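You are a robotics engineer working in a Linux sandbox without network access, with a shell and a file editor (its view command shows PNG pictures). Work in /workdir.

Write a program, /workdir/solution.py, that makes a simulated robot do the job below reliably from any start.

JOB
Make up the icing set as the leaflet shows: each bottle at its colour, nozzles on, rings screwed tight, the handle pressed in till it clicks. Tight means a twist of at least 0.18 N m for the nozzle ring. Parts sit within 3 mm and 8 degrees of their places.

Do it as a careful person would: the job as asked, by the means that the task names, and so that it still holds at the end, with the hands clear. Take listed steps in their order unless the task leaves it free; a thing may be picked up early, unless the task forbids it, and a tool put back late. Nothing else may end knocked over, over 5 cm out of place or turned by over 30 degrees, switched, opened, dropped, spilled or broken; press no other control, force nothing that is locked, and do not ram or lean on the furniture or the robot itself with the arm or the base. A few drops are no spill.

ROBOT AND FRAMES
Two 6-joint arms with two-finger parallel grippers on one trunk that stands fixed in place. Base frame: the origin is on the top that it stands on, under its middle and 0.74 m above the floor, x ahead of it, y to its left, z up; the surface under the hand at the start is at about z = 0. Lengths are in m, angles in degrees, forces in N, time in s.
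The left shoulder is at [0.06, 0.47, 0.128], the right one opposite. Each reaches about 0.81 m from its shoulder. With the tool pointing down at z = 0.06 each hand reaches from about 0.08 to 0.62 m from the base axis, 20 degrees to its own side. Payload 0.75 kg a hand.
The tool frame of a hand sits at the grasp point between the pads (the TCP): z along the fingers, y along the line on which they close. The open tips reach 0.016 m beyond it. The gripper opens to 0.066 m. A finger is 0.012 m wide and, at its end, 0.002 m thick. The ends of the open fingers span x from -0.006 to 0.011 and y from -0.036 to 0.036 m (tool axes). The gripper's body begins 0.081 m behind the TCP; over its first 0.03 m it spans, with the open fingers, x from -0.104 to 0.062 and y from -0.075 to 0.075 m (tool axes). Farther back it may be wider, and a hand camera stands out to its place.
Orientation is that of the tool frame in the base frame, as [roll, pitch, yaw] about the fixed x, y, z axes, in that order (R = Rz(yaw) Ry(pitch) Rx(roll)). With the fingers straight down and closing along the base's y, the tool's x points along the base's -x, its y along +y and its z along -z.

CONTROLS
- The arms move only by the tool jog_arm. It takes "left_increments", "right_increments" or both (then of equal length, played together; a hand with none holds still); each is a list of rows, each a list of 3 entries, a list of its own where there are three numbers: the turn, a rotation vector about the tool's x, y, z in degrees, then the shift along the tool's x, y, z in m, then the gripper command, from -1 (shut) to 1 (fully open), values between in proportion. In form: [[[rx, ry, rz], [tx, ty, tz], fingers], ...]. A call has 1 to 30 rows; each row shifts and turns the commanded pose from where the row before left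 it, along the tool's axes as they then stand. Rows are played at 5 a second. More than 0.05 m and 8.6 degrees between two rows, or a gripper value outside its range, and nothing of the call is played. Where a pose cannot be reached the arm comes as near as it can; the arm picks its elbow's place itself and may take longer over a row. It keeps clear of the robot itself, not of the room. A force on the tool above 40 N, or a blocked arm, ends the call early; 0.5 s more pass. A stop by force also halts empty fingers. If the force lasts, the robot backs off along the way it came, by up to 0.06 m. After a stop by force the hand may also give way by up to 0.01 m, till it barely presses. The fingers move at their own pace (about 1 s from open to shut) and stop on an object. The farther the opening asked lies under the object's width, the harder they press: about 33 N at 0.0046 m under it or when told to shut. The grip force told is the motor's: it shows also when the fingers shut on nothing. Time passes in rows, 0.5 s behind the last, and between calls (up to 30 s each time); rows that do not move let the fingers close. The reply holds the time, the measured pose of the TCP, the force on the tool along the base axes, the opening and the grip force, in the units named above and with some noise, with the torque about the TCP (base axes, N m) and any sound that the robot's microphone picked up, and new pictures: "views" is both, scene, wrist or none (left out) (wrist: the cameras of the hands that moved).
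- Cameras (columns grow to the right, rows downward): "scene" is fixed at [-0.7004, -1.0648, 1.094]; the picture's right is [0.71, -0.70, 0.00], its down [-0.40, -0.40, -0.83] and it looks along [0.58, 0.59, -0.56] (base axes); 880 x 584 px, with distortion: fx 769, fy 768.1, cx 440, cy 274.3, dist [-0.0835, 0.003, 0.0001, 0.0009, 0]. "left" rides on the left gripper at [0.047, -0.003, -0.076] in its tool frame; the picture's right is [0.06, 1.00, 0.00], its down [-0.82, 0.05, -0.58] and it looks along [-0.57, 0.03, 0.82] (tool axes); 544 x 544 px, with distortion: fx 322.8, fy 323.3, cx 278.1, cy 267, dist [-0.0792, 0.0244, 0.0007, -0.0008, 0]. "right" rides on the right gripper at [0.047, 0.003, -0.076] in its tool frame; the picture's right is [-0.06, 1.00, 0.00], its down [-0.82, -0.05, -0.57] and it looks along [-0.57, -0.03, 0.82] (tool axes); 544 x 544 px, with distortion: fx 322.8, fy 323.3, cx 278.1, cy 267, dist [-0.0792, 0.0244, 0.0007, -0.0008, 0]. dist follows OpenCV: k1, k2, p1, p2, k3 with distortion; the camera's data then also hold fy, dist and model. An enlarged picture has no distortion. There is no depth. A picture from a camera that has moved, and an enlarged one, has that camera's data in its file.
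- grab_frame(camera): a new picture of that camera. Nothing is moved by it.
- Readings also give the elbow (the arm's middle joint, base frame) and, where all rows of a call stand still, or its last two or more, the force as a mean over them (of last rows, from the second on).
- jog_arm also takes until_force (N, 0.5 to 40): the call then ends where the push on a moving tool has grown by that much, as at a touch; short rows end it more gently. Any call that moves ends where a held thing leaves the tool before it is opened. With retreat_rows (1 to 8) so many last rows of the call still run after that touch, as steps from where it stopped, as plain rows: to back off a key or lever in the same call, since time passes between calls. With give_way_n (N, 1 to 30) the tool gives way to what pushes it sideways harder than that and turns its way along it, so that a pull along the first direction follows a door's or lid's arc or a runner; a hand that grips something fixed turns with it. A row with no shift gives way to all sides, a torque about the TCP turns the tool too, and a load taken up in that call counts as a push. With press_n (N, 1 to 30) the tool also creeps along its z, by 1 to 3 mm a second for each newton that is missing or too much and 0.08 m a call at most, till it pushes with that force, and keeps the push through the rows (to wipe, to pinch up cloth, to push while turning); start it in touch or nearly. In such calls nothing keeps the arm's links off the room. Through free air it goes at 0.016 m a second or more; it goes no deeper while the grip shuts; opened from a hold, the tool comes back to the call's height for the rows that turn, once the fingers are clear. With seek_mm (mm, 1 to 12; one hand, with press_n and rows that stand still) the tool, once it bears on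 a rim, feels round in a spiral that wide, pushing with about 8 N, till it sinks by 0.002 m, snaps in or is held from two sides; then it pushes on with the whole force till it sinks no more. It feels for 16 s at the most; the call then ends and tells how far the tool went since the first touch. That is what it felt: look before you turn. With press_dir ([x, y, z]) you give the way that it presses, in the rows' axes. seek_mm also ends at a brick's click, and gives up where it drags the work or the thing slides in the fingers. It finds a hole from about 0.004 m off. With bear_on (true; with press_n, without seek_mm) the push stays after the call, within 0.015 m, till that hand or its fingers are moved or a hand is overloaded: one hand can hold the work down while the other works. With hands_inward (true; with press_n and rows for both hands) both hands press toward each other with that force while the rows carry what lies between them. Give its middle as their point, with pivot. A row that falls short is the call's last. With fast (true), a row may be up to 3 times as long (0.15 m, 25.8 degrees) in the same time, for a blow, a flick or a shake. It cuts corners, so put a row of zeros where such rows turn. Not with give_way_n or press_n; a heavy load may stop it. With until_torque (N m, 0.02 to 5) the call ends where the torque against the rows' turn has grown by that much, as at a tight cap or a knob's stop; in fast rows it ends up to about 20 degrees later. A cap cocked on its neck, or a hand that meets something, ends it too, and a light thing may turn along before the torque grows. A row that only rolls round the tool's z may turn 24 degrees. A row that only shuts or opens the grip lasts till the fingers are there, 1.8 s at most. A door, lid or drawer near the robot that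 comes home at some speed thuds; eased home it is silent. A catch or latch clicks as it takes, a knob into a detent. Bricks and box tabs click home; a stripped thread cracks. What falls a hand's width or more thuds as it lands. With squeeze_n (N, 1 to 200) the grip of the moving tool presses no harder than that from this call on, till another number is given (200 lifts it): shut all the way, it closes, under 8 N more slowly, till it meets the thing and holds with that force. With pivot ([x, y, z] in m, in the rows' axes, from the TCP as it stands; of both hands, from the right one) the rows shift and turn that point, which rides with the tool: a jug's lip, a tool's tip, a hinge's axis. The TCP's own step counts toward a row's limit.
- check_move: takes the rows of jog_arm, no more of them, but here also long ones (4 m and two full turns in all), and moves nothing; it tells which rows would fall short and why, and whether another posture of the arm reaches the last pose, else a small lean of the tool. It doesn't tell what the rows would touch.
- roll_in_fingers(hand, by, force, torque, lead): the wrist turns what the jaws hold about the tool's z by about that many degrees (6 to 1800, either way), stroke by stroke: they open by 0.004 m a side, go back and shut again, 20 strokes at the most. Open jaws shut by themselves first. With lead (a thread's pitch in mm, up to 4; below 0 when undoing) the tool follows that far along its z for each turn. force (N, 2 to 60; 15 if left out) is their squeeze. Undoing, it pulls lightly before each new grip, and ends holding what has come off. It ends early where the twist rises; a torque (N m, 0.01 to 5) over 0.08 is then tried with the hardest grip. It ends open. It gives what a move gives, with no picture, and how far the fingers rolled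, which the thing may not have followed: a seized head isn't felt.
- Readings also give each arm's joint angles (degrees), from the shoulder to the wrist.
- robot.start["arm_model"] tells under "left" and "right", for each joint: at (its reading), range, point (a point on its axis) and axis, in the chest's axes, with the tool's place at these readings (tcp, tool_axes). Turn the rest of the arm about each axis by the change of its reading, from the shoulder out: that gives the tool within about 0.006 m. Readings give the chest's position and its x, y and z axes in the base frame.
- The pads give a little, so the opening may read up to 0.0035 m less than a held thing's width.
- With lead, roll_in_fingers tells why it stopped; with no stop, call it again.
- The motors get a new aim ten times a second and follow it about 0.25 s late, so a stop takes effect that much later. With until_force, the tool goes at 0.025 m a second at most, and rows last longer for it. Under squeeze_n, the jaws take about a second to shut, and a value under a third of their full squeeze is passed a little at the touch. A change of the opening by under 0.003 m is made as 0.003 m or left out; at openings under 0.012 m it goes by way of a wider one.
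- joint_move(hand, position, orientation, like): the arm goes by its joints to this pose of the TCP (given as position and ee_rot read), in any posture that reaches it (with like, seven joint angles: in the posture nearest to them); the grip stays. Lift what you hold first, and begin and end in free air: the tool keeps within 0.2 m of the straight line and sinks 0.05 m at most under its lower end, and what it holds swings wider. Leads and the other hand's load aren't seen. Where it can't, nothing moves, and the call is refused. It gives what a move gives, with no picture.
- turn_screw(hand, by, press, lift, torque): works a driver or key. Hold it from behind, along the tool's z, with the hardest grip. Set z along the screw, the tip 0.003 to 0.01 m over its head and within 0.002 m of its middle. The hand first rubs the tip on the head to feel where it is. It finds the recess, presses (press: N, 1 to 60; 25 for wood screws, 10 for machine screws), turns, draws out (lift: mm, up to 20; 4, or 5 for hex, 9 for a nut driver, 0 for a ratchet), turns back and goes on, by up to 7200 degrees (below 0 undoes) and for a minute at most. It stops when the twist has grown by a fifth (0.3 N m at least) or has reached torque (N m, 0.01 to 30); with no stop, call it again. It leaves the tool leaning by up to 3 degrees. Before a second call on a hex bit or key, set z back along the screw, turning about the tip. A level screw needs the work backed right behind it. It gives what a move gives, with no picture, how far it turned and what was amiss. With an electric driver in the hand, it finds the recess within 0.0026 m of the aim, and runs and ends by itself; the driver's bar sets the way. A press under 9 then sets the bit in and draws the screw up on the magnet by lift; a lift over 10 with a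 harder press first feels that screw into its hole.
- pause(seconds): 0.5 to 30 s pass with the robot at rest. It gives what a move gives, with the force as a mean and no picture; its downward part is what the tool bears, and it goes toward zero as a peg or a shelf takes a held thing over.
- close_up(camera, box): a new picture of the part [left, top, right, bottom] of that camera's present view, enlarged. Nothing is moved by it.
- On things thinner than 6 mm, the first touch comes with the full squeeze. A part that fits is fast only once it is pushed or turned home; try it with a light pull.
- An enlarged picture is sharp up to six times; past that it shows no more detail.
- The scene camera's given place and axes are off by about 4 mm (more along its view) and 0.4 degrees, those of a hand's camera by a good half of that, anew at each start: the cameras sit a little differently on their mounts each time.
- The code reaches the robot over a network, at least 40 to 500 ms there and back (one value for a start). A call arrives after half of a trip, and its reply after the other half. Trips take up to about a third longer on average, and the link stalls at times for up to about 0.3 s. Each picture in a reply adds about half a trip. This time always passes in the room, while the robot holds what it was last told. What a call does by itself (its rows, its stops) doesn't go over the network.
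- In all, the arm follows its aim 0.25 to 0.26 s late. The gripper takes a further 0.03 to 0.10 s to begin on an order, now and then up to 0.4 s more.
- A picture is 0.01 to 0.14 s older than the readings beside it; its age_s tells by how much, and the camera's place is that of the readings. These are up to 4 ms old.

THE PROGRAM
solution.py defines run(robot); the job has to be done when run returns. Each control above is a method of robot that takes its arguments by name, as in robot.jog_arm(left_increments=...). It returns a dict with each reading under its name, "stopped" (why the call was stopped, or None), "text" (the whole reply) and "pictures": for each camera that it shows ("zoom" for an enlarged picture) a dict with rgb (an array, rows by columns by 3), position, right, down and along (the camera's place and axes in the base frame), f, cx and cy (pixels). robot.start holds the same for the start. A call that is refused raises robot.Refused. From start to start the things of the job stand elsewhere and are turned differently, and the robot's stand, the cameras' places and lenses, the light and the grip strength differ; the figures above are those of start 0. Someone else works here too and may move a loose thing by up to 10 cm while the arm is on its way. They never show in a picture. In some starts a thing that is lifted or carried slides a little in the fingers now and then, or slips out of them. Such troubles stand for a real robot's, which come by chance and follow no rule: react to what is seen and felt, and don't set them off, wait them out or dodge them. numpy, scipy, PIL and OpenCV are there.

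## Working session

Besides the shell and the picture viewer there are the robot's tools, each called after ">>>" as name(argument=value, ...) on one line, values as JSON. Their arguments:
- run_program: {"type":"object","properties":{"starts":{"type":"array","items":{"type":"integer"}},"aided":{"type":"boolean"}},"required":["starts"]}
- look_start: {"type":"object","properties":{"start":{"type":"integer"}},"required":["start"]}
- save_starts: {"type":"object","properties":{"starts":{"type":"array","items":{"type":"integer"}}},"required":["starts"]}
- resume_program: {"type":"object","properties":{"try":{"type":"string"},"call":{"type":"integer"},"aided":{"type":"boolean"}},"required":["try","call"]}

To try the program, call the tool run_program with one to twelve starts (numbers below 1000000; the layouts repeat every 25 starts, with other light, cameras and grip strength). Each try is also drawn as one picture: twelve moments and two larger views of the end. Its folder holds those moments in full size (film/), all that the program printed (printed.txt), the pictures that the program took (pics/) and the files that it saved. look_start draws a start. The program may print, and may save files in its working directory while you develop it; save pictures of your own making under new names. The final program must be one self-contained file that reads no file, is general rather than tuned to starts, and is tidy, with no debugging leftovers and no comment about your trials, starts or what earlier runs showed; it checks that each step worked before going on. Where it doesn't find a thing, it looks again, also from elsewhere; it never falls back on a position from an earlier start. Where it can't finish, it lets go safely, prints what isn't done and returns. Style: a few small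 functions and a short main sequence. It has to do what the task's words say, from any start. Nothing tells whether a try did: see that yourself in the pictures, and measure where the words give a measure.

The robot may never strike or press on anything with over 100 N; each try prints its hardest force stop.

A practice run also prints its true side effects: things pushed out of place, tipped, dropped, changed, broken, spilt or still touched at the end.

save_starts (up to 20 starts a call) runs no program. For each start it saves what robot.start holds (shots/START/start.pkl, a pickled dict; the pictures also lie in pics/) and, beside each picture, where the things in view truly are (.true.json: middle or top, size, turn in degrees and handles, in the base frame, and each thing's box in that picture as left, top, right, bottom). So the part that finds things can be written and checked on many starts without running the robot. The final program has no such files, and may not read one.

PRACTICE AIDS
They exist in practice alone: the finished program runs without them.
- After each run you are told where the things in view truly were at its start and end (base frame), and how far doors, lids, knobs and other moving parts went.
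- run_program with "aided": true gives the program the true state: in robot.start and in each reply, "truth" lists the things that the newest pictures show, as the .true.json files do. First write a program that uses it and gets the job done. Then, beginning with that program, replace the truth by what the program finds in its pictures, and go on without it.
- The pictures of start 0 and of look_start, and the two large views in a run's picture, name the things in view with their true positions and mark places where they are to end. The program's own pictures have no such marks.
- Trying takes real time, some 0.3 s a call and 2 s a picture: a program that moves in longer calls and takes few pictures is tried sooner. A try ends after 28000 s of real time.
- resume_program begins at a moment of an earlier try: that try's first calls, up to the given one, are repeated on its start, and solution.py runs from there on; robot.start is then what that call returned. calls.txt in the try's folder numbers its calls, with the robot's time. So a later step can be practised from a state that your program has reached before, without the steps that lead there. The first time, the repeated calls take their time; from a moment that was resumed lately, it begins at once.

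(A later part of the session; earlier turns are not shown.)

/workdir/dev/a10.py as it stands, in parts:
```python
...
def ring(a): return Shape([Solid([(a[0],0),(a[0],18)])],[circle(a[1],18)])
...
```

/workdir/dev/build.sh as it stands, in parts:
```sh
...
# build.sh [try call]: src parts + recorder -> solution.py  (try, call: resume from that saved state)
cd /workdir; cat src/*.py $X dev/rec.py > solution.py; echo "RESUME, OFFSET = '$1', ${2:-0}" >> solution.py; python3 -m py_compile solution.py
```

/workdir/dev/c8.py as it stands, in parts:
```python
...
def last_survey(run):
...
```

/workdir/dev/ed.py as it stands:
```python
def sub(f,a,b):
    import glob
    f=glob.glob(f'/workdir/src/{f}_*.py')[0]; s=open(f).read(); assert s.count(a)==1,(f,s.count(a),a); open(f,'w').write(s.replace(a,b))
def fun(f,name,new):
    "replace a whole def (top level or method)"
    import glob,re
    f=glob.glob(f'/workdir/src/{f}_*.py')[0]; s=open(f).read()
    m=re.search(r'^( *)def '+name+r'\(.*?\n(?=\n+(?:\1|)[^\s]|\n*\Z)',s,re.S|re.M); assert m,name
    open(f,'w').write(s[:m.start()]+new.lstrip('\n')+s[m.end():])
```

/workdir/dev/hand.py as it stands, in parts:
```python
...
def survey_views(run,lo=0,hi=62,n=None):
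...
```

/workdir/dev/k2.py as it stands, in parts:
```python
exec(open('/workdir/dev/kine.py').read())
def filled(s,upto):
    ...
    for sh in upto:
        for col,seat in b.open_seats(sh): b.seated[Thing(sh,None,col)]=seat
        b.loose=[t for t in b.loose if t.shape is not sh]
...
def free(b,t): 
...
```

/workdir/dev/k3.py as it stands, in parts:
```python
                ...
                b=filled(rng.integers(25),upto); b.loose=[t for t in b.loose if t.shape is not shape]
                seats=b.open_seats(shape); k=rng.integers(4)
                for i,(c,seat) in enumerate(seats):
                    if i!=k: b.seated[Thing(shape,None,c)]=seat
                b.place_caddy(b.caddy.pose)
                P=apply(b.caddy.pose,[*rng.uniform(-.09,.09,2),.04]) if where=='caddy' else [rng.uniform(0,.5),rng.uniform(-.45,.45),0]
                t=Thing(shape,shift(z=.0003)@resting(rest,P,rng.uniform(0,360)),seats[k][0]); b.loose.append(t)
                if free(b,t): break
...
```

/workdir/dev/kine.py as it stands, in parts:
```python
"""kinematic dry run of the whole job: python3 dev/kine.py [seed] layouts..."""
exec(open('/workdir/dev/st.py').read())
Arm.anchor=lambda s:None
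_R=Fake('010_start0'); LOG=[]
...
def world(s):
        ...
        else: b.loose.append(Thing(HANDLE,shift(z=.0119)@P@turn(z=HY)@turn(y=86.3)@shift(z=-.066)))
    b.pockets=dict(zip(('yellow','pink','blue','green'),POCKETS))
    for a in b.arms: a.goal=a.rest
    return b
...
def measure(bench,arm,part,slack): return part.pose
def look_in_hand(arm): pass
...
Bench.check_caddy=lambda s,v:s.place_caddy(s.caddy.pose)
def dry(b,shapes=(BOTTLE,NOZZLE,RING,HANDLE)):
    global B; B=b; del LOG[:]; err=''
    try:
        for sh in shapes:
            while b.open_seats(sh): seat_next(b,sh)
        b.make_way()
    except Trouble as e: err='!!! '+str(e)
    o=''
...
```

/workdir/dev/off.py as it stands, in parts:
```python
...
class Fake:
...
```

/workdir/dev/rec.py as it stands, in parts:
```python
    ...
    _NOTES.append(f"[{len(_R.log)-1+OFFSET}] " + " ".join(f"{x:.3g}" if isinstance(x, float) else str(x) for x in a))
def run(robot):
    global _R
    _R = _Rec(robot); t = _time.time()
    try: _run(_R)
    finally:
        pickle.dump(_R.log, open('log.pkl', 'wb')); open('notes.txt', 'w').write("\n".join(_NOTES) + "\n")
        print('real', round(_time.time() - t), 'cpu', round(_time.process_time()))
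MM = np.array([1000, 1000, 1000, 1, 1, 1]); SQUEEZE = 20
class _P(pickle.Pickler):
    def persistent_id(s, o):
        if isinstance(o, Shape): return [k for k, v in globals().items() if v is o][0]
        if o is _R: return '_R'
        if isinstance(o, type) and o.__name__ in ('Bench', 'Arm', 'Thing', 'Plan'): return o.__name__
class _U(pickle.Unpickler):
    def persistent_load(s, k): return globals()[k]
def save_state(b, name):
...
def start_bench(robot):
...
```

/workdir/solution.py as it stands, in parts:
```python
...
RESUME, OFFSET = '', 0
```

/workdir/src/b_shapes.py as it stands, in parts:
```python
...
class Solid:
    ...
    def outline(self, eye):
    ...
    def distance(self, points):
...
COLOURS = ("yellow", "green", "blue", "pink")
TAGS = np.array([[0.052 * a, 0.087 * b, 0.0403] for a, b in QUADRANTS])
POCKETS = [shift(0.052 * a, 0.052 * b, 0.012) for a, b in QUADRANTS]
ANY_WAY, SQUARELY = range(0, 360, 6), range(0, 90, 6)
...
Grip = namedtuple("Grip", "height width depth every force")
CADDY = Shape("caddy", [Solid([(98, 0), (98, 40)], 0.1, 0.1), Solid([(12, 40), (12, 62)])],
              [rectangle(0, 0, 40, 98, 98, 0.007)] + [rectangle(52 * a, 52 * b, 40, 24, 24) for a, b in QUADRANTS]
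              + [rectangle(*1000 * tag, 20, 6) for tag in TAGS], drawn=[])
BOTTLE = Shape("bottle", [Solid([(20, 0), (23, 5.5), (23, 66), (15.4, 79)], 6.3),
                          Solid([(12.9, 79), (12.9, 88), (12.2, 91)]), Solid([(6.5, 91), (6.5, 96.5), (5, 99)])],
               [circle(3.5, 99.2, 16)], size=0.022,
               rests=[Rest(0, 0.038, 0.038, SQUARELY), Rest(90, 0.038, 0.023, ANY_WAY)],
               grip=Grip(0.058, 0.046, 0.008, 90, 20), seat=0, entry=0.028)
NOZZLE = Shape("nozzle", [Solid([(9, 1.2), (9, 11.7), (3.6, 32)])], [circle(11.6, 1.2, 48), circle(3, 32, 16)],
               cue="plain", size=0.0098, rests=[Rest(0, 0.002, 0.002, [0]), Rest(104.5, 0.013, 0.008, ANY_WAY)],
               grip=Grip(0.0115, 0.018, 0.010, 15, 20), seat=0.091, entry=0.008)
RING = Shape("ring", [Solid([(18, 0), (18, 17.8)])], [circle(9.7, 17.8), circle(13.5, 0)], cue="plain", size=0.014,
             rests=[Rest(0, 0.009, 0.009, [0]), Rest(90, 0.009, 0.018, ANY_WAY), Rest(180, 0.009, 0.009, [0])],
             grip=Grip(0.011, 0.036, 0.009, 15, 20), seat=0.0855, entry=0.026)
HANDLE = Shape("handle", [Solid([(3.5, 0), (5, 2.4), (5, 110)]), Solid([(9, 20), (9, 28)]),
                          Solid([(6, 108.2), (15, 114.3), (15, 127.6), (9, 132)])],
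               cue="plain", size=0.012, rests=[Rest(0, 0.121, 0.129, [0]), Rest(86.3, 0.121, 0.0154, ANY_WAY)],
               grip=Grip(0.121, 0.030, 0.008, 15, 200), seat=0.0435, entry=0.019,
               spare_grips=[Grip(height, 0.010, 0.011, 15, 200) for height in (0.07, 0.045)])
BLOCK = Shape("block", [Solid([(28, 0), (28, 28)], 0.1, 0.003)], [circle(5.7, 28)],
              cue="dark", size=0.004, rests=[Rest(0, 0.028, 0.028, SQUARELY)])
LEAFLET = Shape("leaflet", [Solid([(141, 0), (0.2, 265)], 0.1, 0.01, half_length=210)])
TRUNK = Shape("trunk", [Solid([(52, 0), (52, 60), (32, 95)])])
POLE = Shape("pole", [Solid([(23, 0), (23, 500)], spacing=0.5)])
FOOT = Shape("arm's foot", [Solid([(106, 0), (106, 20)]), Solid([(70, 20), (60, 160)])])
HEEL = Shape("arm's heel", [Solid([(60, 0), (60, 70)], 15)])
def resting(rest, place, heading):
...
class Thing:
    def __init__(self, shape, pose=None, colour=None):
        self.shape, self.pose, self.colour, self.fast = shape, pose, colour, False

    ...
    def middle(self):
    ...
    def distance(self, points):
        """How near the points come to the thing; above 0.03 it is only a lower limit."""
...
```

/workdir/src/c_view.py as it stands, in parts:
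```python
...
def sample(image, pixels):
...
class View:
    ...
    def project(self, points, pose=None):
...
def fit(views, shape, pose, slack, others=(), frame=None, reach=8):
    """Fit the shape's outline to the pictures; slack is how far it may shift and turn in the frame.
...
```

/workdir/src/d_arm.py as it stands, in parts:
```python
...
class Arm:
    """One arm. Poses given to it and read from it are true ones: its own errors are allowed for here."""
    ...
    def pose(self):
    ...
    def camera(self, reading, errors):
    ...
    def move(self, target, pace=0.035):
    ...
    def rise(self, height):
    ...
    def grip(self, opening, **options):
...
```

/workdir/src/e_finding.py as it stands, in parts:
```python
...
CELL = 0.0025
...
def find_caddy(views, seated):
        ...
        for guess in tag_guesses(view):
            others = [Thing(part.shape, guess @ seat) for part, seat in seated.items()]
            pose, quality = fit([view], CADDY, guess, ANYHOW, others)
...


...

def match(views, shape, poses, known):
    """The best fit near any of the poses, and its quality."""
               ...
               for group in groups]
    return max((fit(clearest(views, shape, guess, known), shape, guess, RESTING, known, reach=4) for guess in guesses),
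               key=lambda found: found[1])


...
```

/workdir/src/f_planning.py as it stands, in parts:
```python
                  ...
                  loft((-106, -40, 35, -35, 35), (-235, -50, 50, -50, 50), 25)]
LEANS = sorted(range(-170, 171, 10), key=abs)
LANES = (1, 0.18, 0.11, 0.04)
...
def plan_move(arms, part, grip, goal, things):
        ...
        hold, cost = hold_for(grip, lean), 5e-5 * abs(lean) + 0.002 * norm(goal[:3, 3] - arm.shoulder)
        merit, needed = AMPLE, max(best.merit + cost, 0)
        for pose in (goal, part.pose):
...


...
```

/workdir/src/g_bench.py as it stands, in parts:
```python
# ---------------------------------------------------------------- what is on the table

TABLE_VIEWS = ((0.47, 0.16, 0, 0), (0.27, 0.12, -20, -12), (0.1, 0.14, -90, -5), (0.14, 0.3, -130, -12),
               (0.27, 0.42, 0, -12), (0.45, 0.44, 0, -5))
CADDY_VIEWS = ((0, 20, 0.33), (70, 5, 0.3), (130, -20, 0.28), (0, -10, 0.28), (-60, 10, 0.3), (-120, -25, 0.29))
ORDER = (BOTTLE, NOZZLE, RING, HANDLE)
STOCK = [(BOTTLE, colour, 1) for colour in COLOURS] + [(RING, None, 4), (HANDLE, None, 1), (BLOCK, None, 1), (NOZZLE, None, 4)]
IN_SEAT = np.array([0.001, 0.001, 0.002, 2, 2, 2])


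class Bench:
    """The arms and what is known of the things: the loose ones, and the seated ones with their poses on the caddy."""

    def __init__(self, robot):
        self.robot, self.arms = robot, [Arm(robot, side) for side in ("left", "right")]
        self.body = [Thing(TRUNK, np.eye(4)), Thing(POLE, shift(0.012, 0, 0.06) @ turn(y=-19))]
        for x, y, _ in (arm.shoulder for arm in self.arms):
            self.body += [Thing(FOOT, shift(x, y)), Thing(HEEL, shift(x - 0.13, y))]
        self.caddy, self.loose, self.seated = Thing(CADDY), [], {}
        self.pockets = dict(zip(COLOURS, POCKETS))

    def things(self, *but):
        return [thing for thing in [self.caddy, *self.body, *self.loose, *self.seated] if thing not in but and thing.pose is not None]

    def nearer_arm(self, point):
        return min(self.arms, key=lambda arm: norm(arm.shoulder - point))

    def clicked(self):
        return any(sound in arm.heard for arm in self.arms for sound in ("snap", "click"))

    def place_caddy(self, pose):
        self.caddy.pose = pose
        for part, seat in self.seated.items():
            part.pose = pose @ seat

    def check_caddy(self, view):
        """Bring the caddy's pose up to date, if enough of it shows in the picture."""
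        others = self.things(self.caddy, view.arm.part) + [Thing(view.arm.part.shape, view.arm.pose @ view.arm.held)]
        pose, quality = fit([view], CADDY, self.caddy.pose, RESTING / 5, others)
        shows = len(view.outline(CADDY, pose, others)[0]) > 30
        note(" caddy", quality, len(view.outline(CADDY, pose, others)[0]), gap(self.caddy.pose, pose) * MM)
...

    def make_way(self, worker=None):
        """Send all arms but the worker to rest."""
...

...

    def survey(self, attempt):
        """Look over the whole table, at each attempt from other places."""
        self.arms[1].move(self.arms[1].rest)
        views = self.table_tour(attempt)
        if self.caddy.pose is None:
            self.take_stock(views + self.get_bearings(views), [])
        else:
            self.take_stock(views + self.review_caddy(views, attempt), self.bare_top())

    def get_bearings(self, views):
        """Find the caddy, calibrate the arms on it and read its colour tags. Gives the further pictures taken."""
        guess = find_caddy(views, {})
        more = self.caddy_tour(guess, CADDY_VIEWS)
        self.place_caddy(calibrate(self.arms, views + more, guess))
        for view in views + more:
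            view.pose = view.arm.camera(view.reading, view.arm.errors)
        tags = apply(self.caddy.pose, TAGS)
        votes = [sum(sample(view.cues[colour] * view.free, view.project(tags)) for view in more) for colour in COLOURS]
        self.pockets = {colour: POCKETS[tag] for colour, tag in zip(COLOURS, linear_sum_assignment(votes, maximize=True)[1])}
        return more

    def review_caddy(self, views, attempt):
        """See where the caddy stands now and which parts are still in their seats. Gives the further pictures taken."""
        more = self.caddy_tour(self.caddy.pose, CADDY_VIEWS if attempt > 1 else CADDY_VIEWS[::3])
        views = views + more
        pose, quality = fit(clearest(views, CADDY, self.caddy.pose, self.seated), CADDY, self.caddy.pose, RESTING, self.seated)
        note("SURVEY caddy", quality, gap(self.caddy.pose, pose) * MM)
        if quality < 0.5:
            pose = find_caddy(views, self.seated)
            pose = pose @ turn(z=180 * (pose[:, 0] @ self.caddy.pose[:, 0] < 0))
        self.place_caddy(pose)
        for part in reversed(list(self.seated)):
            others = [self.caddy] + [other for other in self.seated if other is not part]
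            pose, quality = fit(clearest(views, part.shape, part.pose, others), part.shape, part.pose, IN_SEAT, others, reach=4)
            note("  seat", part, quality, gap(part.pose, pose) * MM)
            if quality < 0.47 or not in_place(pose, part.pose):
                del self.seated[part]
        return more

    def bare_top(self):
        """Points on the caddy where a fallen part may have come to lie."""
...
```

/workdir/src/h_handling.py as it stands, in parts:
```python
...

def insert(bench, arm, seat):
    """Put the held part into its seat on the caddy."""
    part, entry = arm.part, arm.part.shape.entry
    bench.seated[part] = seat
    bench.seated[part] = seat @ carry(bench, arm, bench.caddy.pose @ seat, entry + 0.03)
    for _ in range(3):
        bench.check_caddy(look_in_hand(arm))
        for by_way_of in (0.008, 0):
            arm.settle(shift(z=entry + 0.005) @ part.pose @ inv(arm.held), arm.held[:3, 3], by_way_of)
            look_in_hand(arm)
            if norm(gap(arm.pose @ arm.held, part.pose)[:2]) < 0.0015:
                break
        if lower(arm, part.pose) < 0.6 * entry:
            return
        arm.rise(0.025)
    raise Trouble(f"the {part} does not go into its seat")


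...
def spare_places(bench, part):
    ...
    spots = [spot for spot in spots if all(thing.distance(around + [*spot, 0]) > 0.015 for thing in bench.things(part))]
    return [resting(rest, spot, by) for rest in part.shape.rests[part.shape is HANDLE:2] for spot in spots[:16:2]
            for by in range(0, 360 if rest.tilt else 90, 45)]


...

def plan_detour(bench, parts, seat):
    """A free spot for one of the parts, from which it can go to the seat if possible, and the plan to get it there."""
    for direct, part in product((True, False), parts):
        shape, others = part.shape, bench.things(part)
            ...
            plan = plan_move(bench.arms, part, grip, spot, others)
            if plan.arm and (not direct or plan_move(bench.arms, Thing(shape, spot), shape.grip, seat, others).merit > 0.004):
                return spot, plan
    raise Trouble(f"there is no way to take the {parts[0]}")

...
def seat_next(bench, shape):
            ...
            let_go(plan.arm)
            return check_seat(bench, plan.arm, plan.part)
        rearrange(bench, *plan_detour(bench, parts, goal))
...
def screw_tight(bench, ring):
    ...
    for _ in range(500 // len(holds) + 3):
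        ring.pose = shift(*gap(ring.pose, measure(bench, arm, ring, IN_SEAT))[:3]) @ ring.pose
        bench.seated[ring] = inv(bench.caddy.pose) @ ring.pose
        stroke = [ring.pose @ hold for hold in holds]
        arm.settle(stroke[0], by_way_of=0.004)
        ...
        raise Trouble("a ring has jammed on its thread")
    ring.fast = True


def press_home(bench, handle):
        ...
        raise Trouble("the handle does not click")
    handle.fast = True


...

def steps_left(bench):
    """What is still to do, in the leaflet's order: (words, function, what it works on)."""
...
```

```bash
cd /workdir && python3 - <<'E'
import sys,re; sys.path.insert(0,'dev')
from ed import *
sub('h','seat, others).merit > 0.004):','seat, others).arm):')
E
(timeout 570 python3 dev/k3.py 0 caddy 8 > /tmp/k1 & timeout 570 python3 dev/k3.py 0 table 10 > /tmp/k2; wait); cat /tmp/k1 /tmp/k2
```

```text
nozzle 0 |nR10|nR20(t6)|nR0|nL10|nL10|nL0|nL10|nR0 16
nozzle 104.5 |!!!|!!!|!!!|!!!|!!!|!!!|!!!|!!! 17
ring 0 |rR0|rL10|rL10|rR0(t5)|rL0|rR10|rL0|rL0 22
ring 90 |rR100>rL70|!!!|rR100>rR70|rL130>rR70|!!!|rR80>rR70|!!!|rL100>rR60 131
ring 180 |!!!|!!!|!!!|!!!|!!!|!!!|!!!|!!! 31
nozzle 0 |nL20|nL0|nL0|nR0|nL10|nL20|nL30|nL0|nL0|nR40 19
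nozzle 104.5 |nR100>nR60|nR70(c3)|nR50(c3)|nR50(c3)|nL100>nL50(c3)|nL70|!!!|nL60(c2)|nL70|nL50(c3) 79
ring 0 |rL20|rL0|rL0|rL0|rL10|rR0|rL10|rL0|rR40|rR40 15
ring 90 |rR40|rL110>rL40|rR110>rL70|rR50|!!!|rL40|rR90>rR70|rR50|rR40|rL80>rL40 118
ring 180 |rL140>rL70|rL140>rL50|rR140>rR50|rR140>rR40|rL140>table(c3) rL60|rR140>rR40|rL140>rL40|rR140>rR50|rR140>rR60|rL140>rL40 246
bottle 0 |bL20|bL0|bL0>bL0>bL0>table!!!|bL0|bR0|bL10|bL0|bL30|bR0|bR0 81
```

```bash
cd /workdir && python3 - <<'E'
import sys,re; sys.path.insert(0,'dev')
from ed import *
sub('h','rests[part.shape is HANDLE:2]','rests[part.shape is HANDLE:]')
sub('f','range(-170, 171, 10)','range(-170, 181, 10)')
E
cat > /tmp/t.py <<'E'
exec(open('/workdir/dev/k2.py').read())
rng=np.random.default_rng(1); o=[]
for n in range(24):
    while True:
        B=b=filled(rng.integers(25),(BOTTLE,)); xy=rng.uniform(-.09,.09,2); t=Thing(NOZZLE,shift(z=.0003)@resting(NOZZLE.rests[1],apply(b.caddy.pose,[*xy,.04]),rng.uniform(0,360)))
        if free(b,t) and abs(xy).min()<.03: break
    o.append([round(1000*max(best_spin(a,g,t.pose,hold_for(g,l),b.things())[0] for a in b.arms for l in LEANS if 60<abs(l)<150),1) for g in (NOZZLE.grip,NOZZLE.grip._replace(depth=.013),NOZZLE.grip._replace(depth=.013,width=.012))])
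print(np.array(o).T)
for s in range(25):
    r=[]
    for k in range(4):
        B=b=filled(s,()); b.loose=[t for t in b.loose if t.shape is not BOTTLE]; seats=b.open_seats(BOTTLE)
        for i,(c,seat) in enumerate(seats):
            if i!=k: b.seated[Thing(BOTTLE,None,c)]=seat
        b.place_caddy(b.caddy.pose); g=BOTTLE.grip
        r.append(round(1000*max(best_spin(a,g,b.caddy.pose@seats[k][1],hold_for(g,l),b.things())[0] for a in b.arms for l in LEANS[:11])))
    print(min(r),end=' ')
E
python3 /tmp/t.py
```

```text
[[-3.9 -0.3 -2.6 -8.8  0.8 -6.5  1.1  1.8 -3.9 -1.1 -1.6  0.5 -0.8  1.4  0.6 -6.2  1.7 -5.3  1.8  1.8 -4.5 -0.7 -8.7 -2.4]
 [-2.9  1.8 -1.7 -7.8  3.7 -5.3  3.   4.8 -2.2 -0.8 -1.   3.2 -0.1  4.4  1.7 -4.9  2.2 -4.9  4.8  4.7 -3.4  1.7 -8.6 -2. ]
 [-2.   2.3  0.2 -5.5  3.7 -2.8  4.6  4.8 -0.7  2.1  0.   3.2  0.6  4.4  0.6 -3.5  2.4 -2.2  4.8  4.7 -3.7  1.7 -6.3 -1.3]]
12 12 12 12 12 12 12 12 12 12 12 12 12 12 12 12 12 12 12 12 12 12 12 12 12 
```

```bash
cd /workdir && python3 - <<'E'
import sys,re; sys.path.insert(0,'dev')
from ed import *
s=open('src/g_bench.py').read()
a=s.index('    def make_way'); b=s.index('    def survey')
mid=s[a:b]
open('src/g_bench.py','w').write('''# ---------------------------------------------------------------- what is on the table

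TABLE_VIEWS = ((0.47, 0.16, 0, 0), (0.27, 0.12, -20, -12), (0.1, 0.14, -90, -5), (0.14, 0.3, -130, -12),
               (0.27, 0.42, 0, -12), (0.45, 0.44, 0, -5))
CADDY_VIEWS = ((0, 20, 0.33), (70, 5, 0.3), (130, -20, 0.28), (0, -10, 0.28), (-60, 10, 0.3), (-120, -25, 0.29))
STOCK = [(BOTTLE, colour) for colour in COLOURS] + [(shape, None) for shape in (RING, HANDLE, BLOCK, NOZZLE)]
IN_SEAT = np.array([0.001, 0.001, 0.002, 2, 2, 2])


class Seat(Thing):
    """A part as it is to sit in the made-up set, with its place in the caddy's frame."""

    def __init__(self, shape, below):
        super().__init__(shape)
        self.place, self.tried, self.filled, self.done = below @ shift(z=shape.seat), False, False, False

    def agrees(self, pose):
        return norm(gap(pose, self.pose)[:3] * [1, 1, 0.6]) < 0.003 and angle(pose[:3, 2], self.pose[:3, 2]) < 6

    def perches(self):
        """Poses in which the part may be caught askew on the seat."""
        return [shift(z=self.shape.entry * share) @ self.pose @ turn(z=by) @ turn(y=tilt) @ turn(z=-by)
                for share, tilt, by in product((0.3, 1), (8, 22), range(0, 360, 24))]


class Bench:
    """The arms, and what is known of the caddy, its seats and the loose things."""

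    def __init__(self, robot):
        self.robot, self.arms = robot, [Arm(robot, side) for side in ("left", "right")]
        self.body = [Thing(TRUNK, np.eye(4)), Thing(POLE, shift(0.012, 0, 0.06) @ turn(y=-19))]
        for x, y, _ in (arm.shoulder for arm in self.arms):
            self.body += [Thing(FOOT, shift(x, y)), Thing(HEEL, shift(x - 0.13, y))]
        self.caddy, self.loose = Thing(CADDY), []
        self.seats = [Seat(*pair) for pair in product((BOTTLE, NOZZLE, RING), POCKETS)] + [Seat(HANDLE, np.eye(4))]

    def seated(self):
        return [seat for seat in self.seats if seat.filled]

    def things(self, *but):
        things = [self.caddy, *self.body, *self.loose, *self.seated()]
        return [thing for thing in things if thing not in but and thing.pose is not None]

    def parts_for(self, seat):
        return [thing for thing in self.loose if str(thing) == str(seat)]

    def due(self):
        """The unfinished seats of the kind whose turn it is."""
        left = [seat for seat in self.seats if not seat.done]
        return [seat for seat in left if seat.shape is left[0].shape]

    def nearer_arm(self, point):
        return min(self.arms, key=lambda arm: norm(arm.shoulder - point))

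    def clicked(self):
        return any(sound in arm.heard for arm in self.arms for sound in ("snap", "click"))

    def place_caddy(self, pose):
        self.caddy.pose = pose
        for seat in self.seats:
            seat.pose = pose @ seat.place

    def move_seat(self, seat, by):
        seat.pose = shift(*by) @ seat.pose
        seat.place = inv(self.caddy.pose) @ seat.pose

    def check_caddy(self, view):
        """Bring the caddy's pose up to date, if enough of it shows in the picture."""
        others = self.things(self.caddy) + [Thing(view.arm.part.shape, view.arm.pose @ view.arm.held)]
        pose, quality = fit([view], CADDY, self.caddy.pose, RESTING / 5, others)
        shows = len(view.outline(CADDY, pose, others)[0]) > 30
        note(" caddy", quality, len(view.outline(CADDY, pose, others)[0]), gap(self.caddy.pose, pose) * MM)
        if shows and quality < 0.5:
            raise Trouble("the caddy has been moved")
        self.place_caddy(pose if shows else self.caddy.pose)

'''+mid+'''    def survey(self, attempt):
        """Look over the whole table, at each attempt from other places."""
        self.arms[1].move(self.arms[1].rest)
        views = self.table_tour(attempt)
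        if self.caddy.pose is None:
            views += self.get_bearings(views)
        else:
            views += self.caddy_tour(self.caddy.pose, CADDY_VIEWS[::3 if attempt < 2 else 1])
            self.review_caddy(views)
        self.take_stock(views)

    def get_bearings(self, views):
        """Find the caddy, calibrate the arms on it and read its colour tags. Gives the further pictures taken."""
        guess = find_caddy(views, [])
        more = self.caddy_tour(guess, CADDY_VIEWS)
        self.place_caddy(calibrate(self.arms, views + more, guess))
        for view in views + more:
            view.pose = view.arm.camera(view.reading, view.arm.errors)
        tags = apply(self.caddy.pose, TAGS)
        votes = [np.mean([sample(view.cues[colour] * view.free, view.project(tags)) for view in more], 0) for colour in COLOURS]
        for colour, pocket in zip(COLOURS, linear_sum_assignment(votes, maximize=True)[1]):
            self.seats[pocket].colour = colour
        return more

    def review_caddy(self, views):
        """See where the caddy stands now and which seats are filled. A part is there if it shows or has another on it."""
        seated = self.seated()
        pose, quality = fit(clearest(views, CADDY, self.caddy.pose, seated), CADDY, self.caddy.pose, RESTING, seated)
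        note("SURVEY caddy", quality, gap(self.caddy.pose, pose) * MM)
        if quality < 0.6:
            pose = find_caddy(views, seated)
            pose = pose @ turn(z=180 * (pose[:, 0] @ self.caddy.pose[:, 0] < 0))
        self.place_caddy(pose)
        for index, seat in reversed(list(enumerate(self.seats))):
            if seat.tried:
                others = [self.caddy] + [other for other in seated if other is not seat]
                pose, quality = fit(clearest(views, seat.shape, seat.pose, others), seat.shape, seat.pose, IN_SEAT, others, reach=4)
                note("  seat", seat, quality, gap(seat.pose, pose) * MM)
                seat.filled = quality > 0.5 and seat.agrees(pose) or any(above.filled for above in self.seats[index + 4:12:4])
                seat.done &= seat.filled

    def bare_top(self):
        """Points on the caddy where a fallen part may have come to lie."""
        grid = np.mgrid[-0.088:0.09:0.008, -0.088:0.09:0.008, 0.04:0.041].reshape(3, -1).T
        points = apply(self.caddy.pose, grid[norm(grid[:, None] - TAGS, axis=2).min(1) > 0.03])
        return [point for point in points if all(seat.distance(point[None]) > 0.006 for seat in self.seated())]

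    def take_stock(self, views):
        """Find the loose things. A kind of part that has gone astray is looked for on the caddy as well."""
        self.loose = []
        self.loose.append(Thing(LEAFLET, find_leaflet(views, self.things())[0]))
        for shape, colour in STOCK:
            seats = [seat for seat in self.seats if (seat.shape, seat.colour) == (shape, colour) and not seat.filled]
            known, astray = self.things(), [seat for seat in seats if seat.tried]
            candidates = on_table(views, shape, colour, known) if seats or shape is BLOCK else []
            candidates += on_caddy(views, astray, self.bare_top(), known) if astray else []
            self.loose += sift(candidates, shape, colour, known)[:len(seats) or 1]
        for handle in self.parts_for(self.seats[-1]):
            if handle.pose[2, 2] > 0.9 and handle.pose[2, 3] < 0.02:
                self.loose = [thing for thing in self.loose if thing.shape is not BLOCK]
                poses = [shift(*handle.pose[:2, 3]) @ turn(z=by) for by in SQUARELY]
                self.loose.append(Thing(BLOCK, match(views, BLOCK, poses, self.things())[0]))
        note("STOCK", [(str(t), (t.middle * 1000).round().tolist(), round(angle(t.pose[:3, 2], np.array([0, 0, 1])))) for t in self.loose])


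''')
sub('b','self.shape, self.pose, self.colour, self.fast = shape, pose, colour, False','self.shape, self.pose, self.colour = shape, pose, colour')
sub('b','''seat=0.091, entry=0.008)''','''seat=0.091, entry=0.008,
               spare_grips=[Grip(0.009, 0.018, 0.013, 15, 20)])''')
sub('f','max(best.merit + cost, 0)','max(best.merit + cost, -0.001)')
sub('e','[Thing(part.shape, guess @ seat) for part, seat in seated.items()]','[Thing(seat.shape, guess @ seat.place) for seat in seated]')
sub('e','def match(views, shape, poses, known):','def match(views, shape, poses, known, slack=RESTING):')
sub('e','shape, guess, RESTING, known, reach=4)','shape, guess, slack, known, reach=4)')
fun('e','find','''
def on_table(views, shape, colour, known):
    """Candidates for things of this shape on the table: (votes of the map, pose, quality)."""
    candidates = []
    for rest in shape.rests:
        chart = evidence(views, colour or shape.cue, rest.level, known)
        for votes, *place in spots(chart, shape.size / CELL):
            poses = likely(chart, shape, [resting(rest, place, by) for by in rest.turns])
            candidates.append((min(votes, 0.45), *match(views, shape, poses, known)))
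    return candidates


def on_caddy(views, seats, places, known):
    """Candidates askew on these seats or fallen on these places. No cue helps there, so each gets a few votes."""
    shape = seats[0].shape
    found = [match(views, shape, seat.perches(), known, ANYHOW) for seat in seats]
    found += [match(views, shape, [resting(rest, place, by) for by in rest.turns[::2]], known)
              for rest, place in product(shape.rests, places)]
    return [(0.22, pose, quality) for pose, quality in found]


def sift(candidates, shape, colour, known):
    """The candidates that are good enough and in nothing else's place, the best first."""
    found = []
    for votes, pose, quality in sorted(candidates, key=lambda candidate: -candidate[0] - candidate[2]):
        thing = Thing(shape, pose, colour)
        thing.score = "%.2f+%.2f" % (quality, votes)
        core = 0.8 * apply(pose, shape.corners) + 0.2 * thing.middle
        if (votes + quality > 0.72 and all(other.distance(core) > 0 for other in known)
                and all(norm(other.middle - thing.middle) > 1.2 * shape.radius for other in found)):
            found.append(thing)
    if candidates: note("find", shape.name, *[t.score for t in found[:6]])
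    return found
''')
fun('h','insert','''
def insert(bench, arm, seat):
    """Put the held part into its seat on the caddy."""
    entry = seat.shape.entry
    spin = carry(bench, arm, seat.pose, entry + 0.03)
    for _ in range(3):
        bench.check_caddy(look_in_hand(arm))
        for by_way_of in (0.008, 0):
            arm.settle(shift(z=entry + 0.005) @ seat.pose @ spin @ inv(arm.held), arm.held[:3, 3], by_way_of)
            look_in_hand(arm)
            if norm(gap(arm.pose @ arm.held, seat.pose)[:2]) < 0.0015:
                break
        if lower(arm, seat.pose @ spin) < 0.6 * entry:
            return
        arm.rise(0.025)
    raise Trouble(f"the {seat} does not go into its seat")
''')
sub('h','for spot in spots[:16:2]','for spot in spots[::len(spots) // 9 + 1]')
sub('h','''def plan_detour(bench, parts, seat):
    """A free spot for one of the parts, from which it can go to the seat if possible, and the plan to get it there."""
    for direct, part in product((True, False), parts):''','''def plan_detour(bench, seat):
    """A free spot for a part, if possible one from which it can go to the seat, and the plan to get it there."""
    for direct, part in product((True, False), bench.parts_for(seat)):''')
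sub('h','shape.grip, seat, others).arm)','shape.grip, seat.pose, others).arm)')
sub('h','no way to take the {parts[0]}','no way to take the {seat}')
fun('h','seat_next','''
def fill(bench, seat):
    """Bring a part to the seat, by way of free spots if it has to be held afresh."""
    for _ in range(4):
        plan = max((plan_move(bench.arms, part, part.shape.grip, seat.pose, bench.things(part)) for part in bench.parts_for(seat)),
                   key=lambda plan: plan.merit, default=None)
        if plan is None:
            raise Trouble(f"a {seat} is not to be seen")
        if plan.arm:
            take(bench, plan)
            seat.tried = True
            insert(bench, plan.arm, seat)
            seat.filled = True
            let_go(plan.arm)
            return check_seat(bench, plan.arm, seat)
        rearrange(bench, *plan_detour(bench, seat))
    raise Trouble(f"there is no way to bring the {seat} to its seat")
''')
fun('h','check_seat','''
def check_seat(bench, arm, seat):
    """See that the part sits in its seat, and note how far off the middle."""
    if arm.pose[2, 2] > -0.72:
        travel(arm, arm.vantage(seat.middle, bearing(seat.middle - arm.shoulder), 0, 0.21), bench.things())
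    pose = measure(bench, arm, seat, IN_SEAT)
    if not seat.agrees(pose):
        raise Trouble(f"the {seat} does not sit right")
    bench.move_seat(seat, gap(seat.pose, pose)[:2])
''')
sub('h','''        ring.pose = shift(*gap(ring.pose, measure(bench, arm, ring, IN_SEAT))[:3]) @ ring.pose
        bench.seated[ring] = inv(bench.caddy.pose) @ ring.pose
''','''        bench.move_seat(ring, gap(ring.pose, measure(bench, arm, ring, IN_SEAT))[:3])
''')
sub('h','''    ring.fast = True
''','')
sub('h','''    handle.fast = True
''','')
fun('h','steps_left','''
def do_stage(bench, seats):
    """Fill these seats, the farthest from the parts first, make the parts fast, and look the result over."""
    side = bench.nearer_arm(sum(part.middle for part in bench.parts_for(seats[0])))
    for seat in sorted(seats, key=lambda seat: -norm(seat.middle - bench.nearer_arm(sum(part.middle for part in bench.parts_for(seat))).shoulder)):
        if not seat.filled:
            save_state(bench, "")
            fill(bench, seat)
    for seat in seats:
        if seat.shape in FASTEN:
            save_state(bench, "")
            FASTEN[seat.shape](bench, seat)
        seat.done = True
    bench.make_way()
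    bench.review_caddy(bench.caddy_tour(bench.caddy.pose, CADDY_VIEWS[::3]))
''')
sub('h','''    side = bench.nearer_arm(sum(part.middle for part in bench.parts_for(seats[0])))
    for seat in sorted(seats, key=lambda seat: -norm(seat.middle - bench.nearer_arm(sum(part.middle for part in bench.parts_for(seat))).shoulder)):
''','''    for seat in sorted(seats, key=bench.stretch, reverse=True):
''')
sub('h','the farthest from the parts first','the hardest to reach first')
sub('g','''    def clicked(self):''','''    def stretch(self, seat):
        """How far the seat is from the arm on whose side its parts are."""
        return norm(seat.middle - self.nearer_arm(sum(part.middle for part in self.parts_for(seat))).shoulder)

    def clicked(self):''')
sub('h','''the job

''','''the job

FASTEN = {RING: screw_tight, HANDLE: press_home}


''')
fun('h','run','''
def run(robot):
    bench = start_bench(robot)
    for attempt in range(10):
        try:
            if attempt or not OFFSET: bench.survey(attempt)
            while bench.due():
                do_stage(bench, bench.due())
            return
        except (Trouble, robot.Refused) as trouble:
            note("TROUBLE", trouble); print(len(_R.log) - 1, trouble)
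            get_clear(bench)
    print("Not in place or not fast:", ", ".join(str(seat) for seat in bench.seats if not seat.done))
''')
s=open('dev/kine.py').read()
s=s.replace("    b.pockets=dict(zip(('yellow','pink','blue','green'),POCKETS))\n","    for c,seat in zip(('yellow','pink','blue','green'),b.seats): seat.colour=c\n    b.place_caddy(b.caddy.pose)\n")
s=s.replace("""        for sh in shapes:
            while b.open_seats(sh): seat_next(b,sh)
        b.make_way()
""","""        while b.due() and b.due()[0].shape in shapes: do_stage(b,b.due())
""").replace("def dry(","FASTEN={}; save_state=lambda *a:None; Bench.review_caddy=Bench.caddy_tour=lambda *a:None\ndef dry(")
open('dev/kine.py','w').write(s)
s=open('dev/k2.py').read()
s=s.replace("for col,seat in b.open_seats(sh): b.seated[Thing(sh,None,col)]=seat","for seat in b.seats:\n            if seat.shape is sh: seat.filled=seat.done=seat.tried=True")
open('dev/k2.py','w').write(s)
s=open('dev/k3.py').read()
s=s.replace("b.open_seats(shape)","b.due()").replace("for i,(c,seat) in","for i,seat in").replace("b.seated[Thing(shape,None,c)]=seat","seat.filled=seat.done=True").replace("seats[k][0]","seats[k].colour")
open('dev/k3.py','w').write(s)
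s=open('dev/rec.py').read().replace("'Thing', 'Plan')","'Thing', 'Plan', 'Seat')"); open('dev/rec.py','w').write(s)
open('dev/st.py','a').write('''Bench.parts=lambda s,shape:[t for t in s.loose if t.shape is shape]
_state=state
def state(run,n=None):
    b=_state(run,n)
    if 'seated' in vars(b):
        old=vars(b).pop('seated'); b.seats=[Seat(*p) for p in product((BOTTLE,NOZZLE,RING),POCKETS)]+[Seat(HANDLE,np.eye(4))]
        for seat in b.seats:
            for c,p in b.pockets.items():
                if np.allclose(p,seat.place): seat.colour=c
            for part,p in old.items():
                if part.shape is seat.shape and norm((p-seat.place)[:2,3])<.02: seat.place=p; seat.tried=seat.filled=seat.done=True
        b.place_caddy(b.caddy.pose); Arm.anchor=lambda s:None; b.body=Bench(Fake('010_start0')).body
    return b
''')
E
cat > dev/d1.py <<'E'
exec(open('/workdir/dev/c8.py').read())
def note(*a):
    if a[0]=='find': O.append(' '.join(a[1:]))
for run in sys.argv[1:]:
    b,V=last_survey(run) if run[:3]=='026' else survey_views(run,305,349,349); O=[]
    for s in b.seats[4:12]: s.tried=True
    t=time.time(); b.take_stock(V); print(run,round(time.time()-t),O,[(t.shape.name[0],round(t.middle[2]*1000),round(angle(t.pose[:3,2],np.array([0,0,1])))) for t in b.loose if t.shape in (RING,NOZZLE)],flush=True)
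E
python3 dev/kine.py 1; (python3 dev/d1.py 026_start1{2,3} > /tmp/k1 2>&1 & python3 dev/d1.py 026_start1{4,5} 024_start3 > /tmp/k2 2>&1; wait); cat /tmp/k1 /tmp/k2 | sed 's/0\.//g; s/[(),'"'"']//g'
```

```text
1  bR30 bL40 bR0 bR0 nR0 nR10 nR20 nL10 rR0 rR0 rR0 rR0 hL50 32
Still running in the background as job /tmp/bash_jobs.1000/e94262dc46e0 (pid 6507).
```

```bash
cd /workdir && cat /tmp/bash_jobs.1000/e94262dc46e0/stdout | head -150; cat /tmp/bash_jobs.1000/e94262dc46e0/stderr | head; wc src/*.py
```

```text
1  bR30 bL40 bR0 bR0 nR0 nR10 nR20 nL10 rR0 rR0 rR0 rR0 hL50 32
026_start12 171 [ring 93+45 97+29 95+22 93+21 54+22 56+19 handle 72+36 32+45 block 93+45 nozzle 86+45 77+25 77+22 57+22 53+22 52+22] [r 8 180 r 10 0 r 49 180 r 10 180 n 17 0 n 8 104 n 56 0 n 48 104]
026_start13 155 [ring 95+45 91+45 95+22 93+22 65+23 51+22 handle 83+37 31+45 block 90+45 nozzle 75+45 74+43 83+22 66+31 56+22 55+22] [r 9 180 r 10 0 r 58 90 r 49 180 n 16 0 n 17 0 n 122 20 n 7 105]
026_start14 170 [ring 90+45 90+45 90+22 87+22 51+24 51+22 handle 65+29 33+45 block 92+45 nozzle 73+36 70+22 58+30 57+22 51+22 51+22] [r 10 0 r 10 0 r 49 0 r 50 0 n 7 104 n 57 0 n 7 104 n 48 105]
026_start15 160 [ring 93+45 92+45 90+45 97+22 55+22 54+22 handle 57+31 38+35 block 89+45 nozzle 69+30 76+22 70+25 62+27 62+22 57+22] [r 8 180 r 9 180 r 9 180 r 49 180 n 6 104 n 56 0 n 7 104 n 7 104]
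024_start3 217 [ring 88+45 88+45 86+45 86+45 handle 72+45 block nozzle 58+45 64+22] [r 10 0 r 9 0 r 10 0 r 10 0 n 16 0 n 48 104]
   79   259  2090 src/a_geometry.py
  130   882  7249 src/b_shapes.py
  125   898  7314 src/c_view.py
  187  1141 10240 src/d_arm.py
  151   962  7709 src/e_finding.py
  108   785  5489 src/f_planning.py
  173  1040  9013 src/g_bench.py
  316  1591 13791 src/h_handling.py
 1269  7558 62895 total
```

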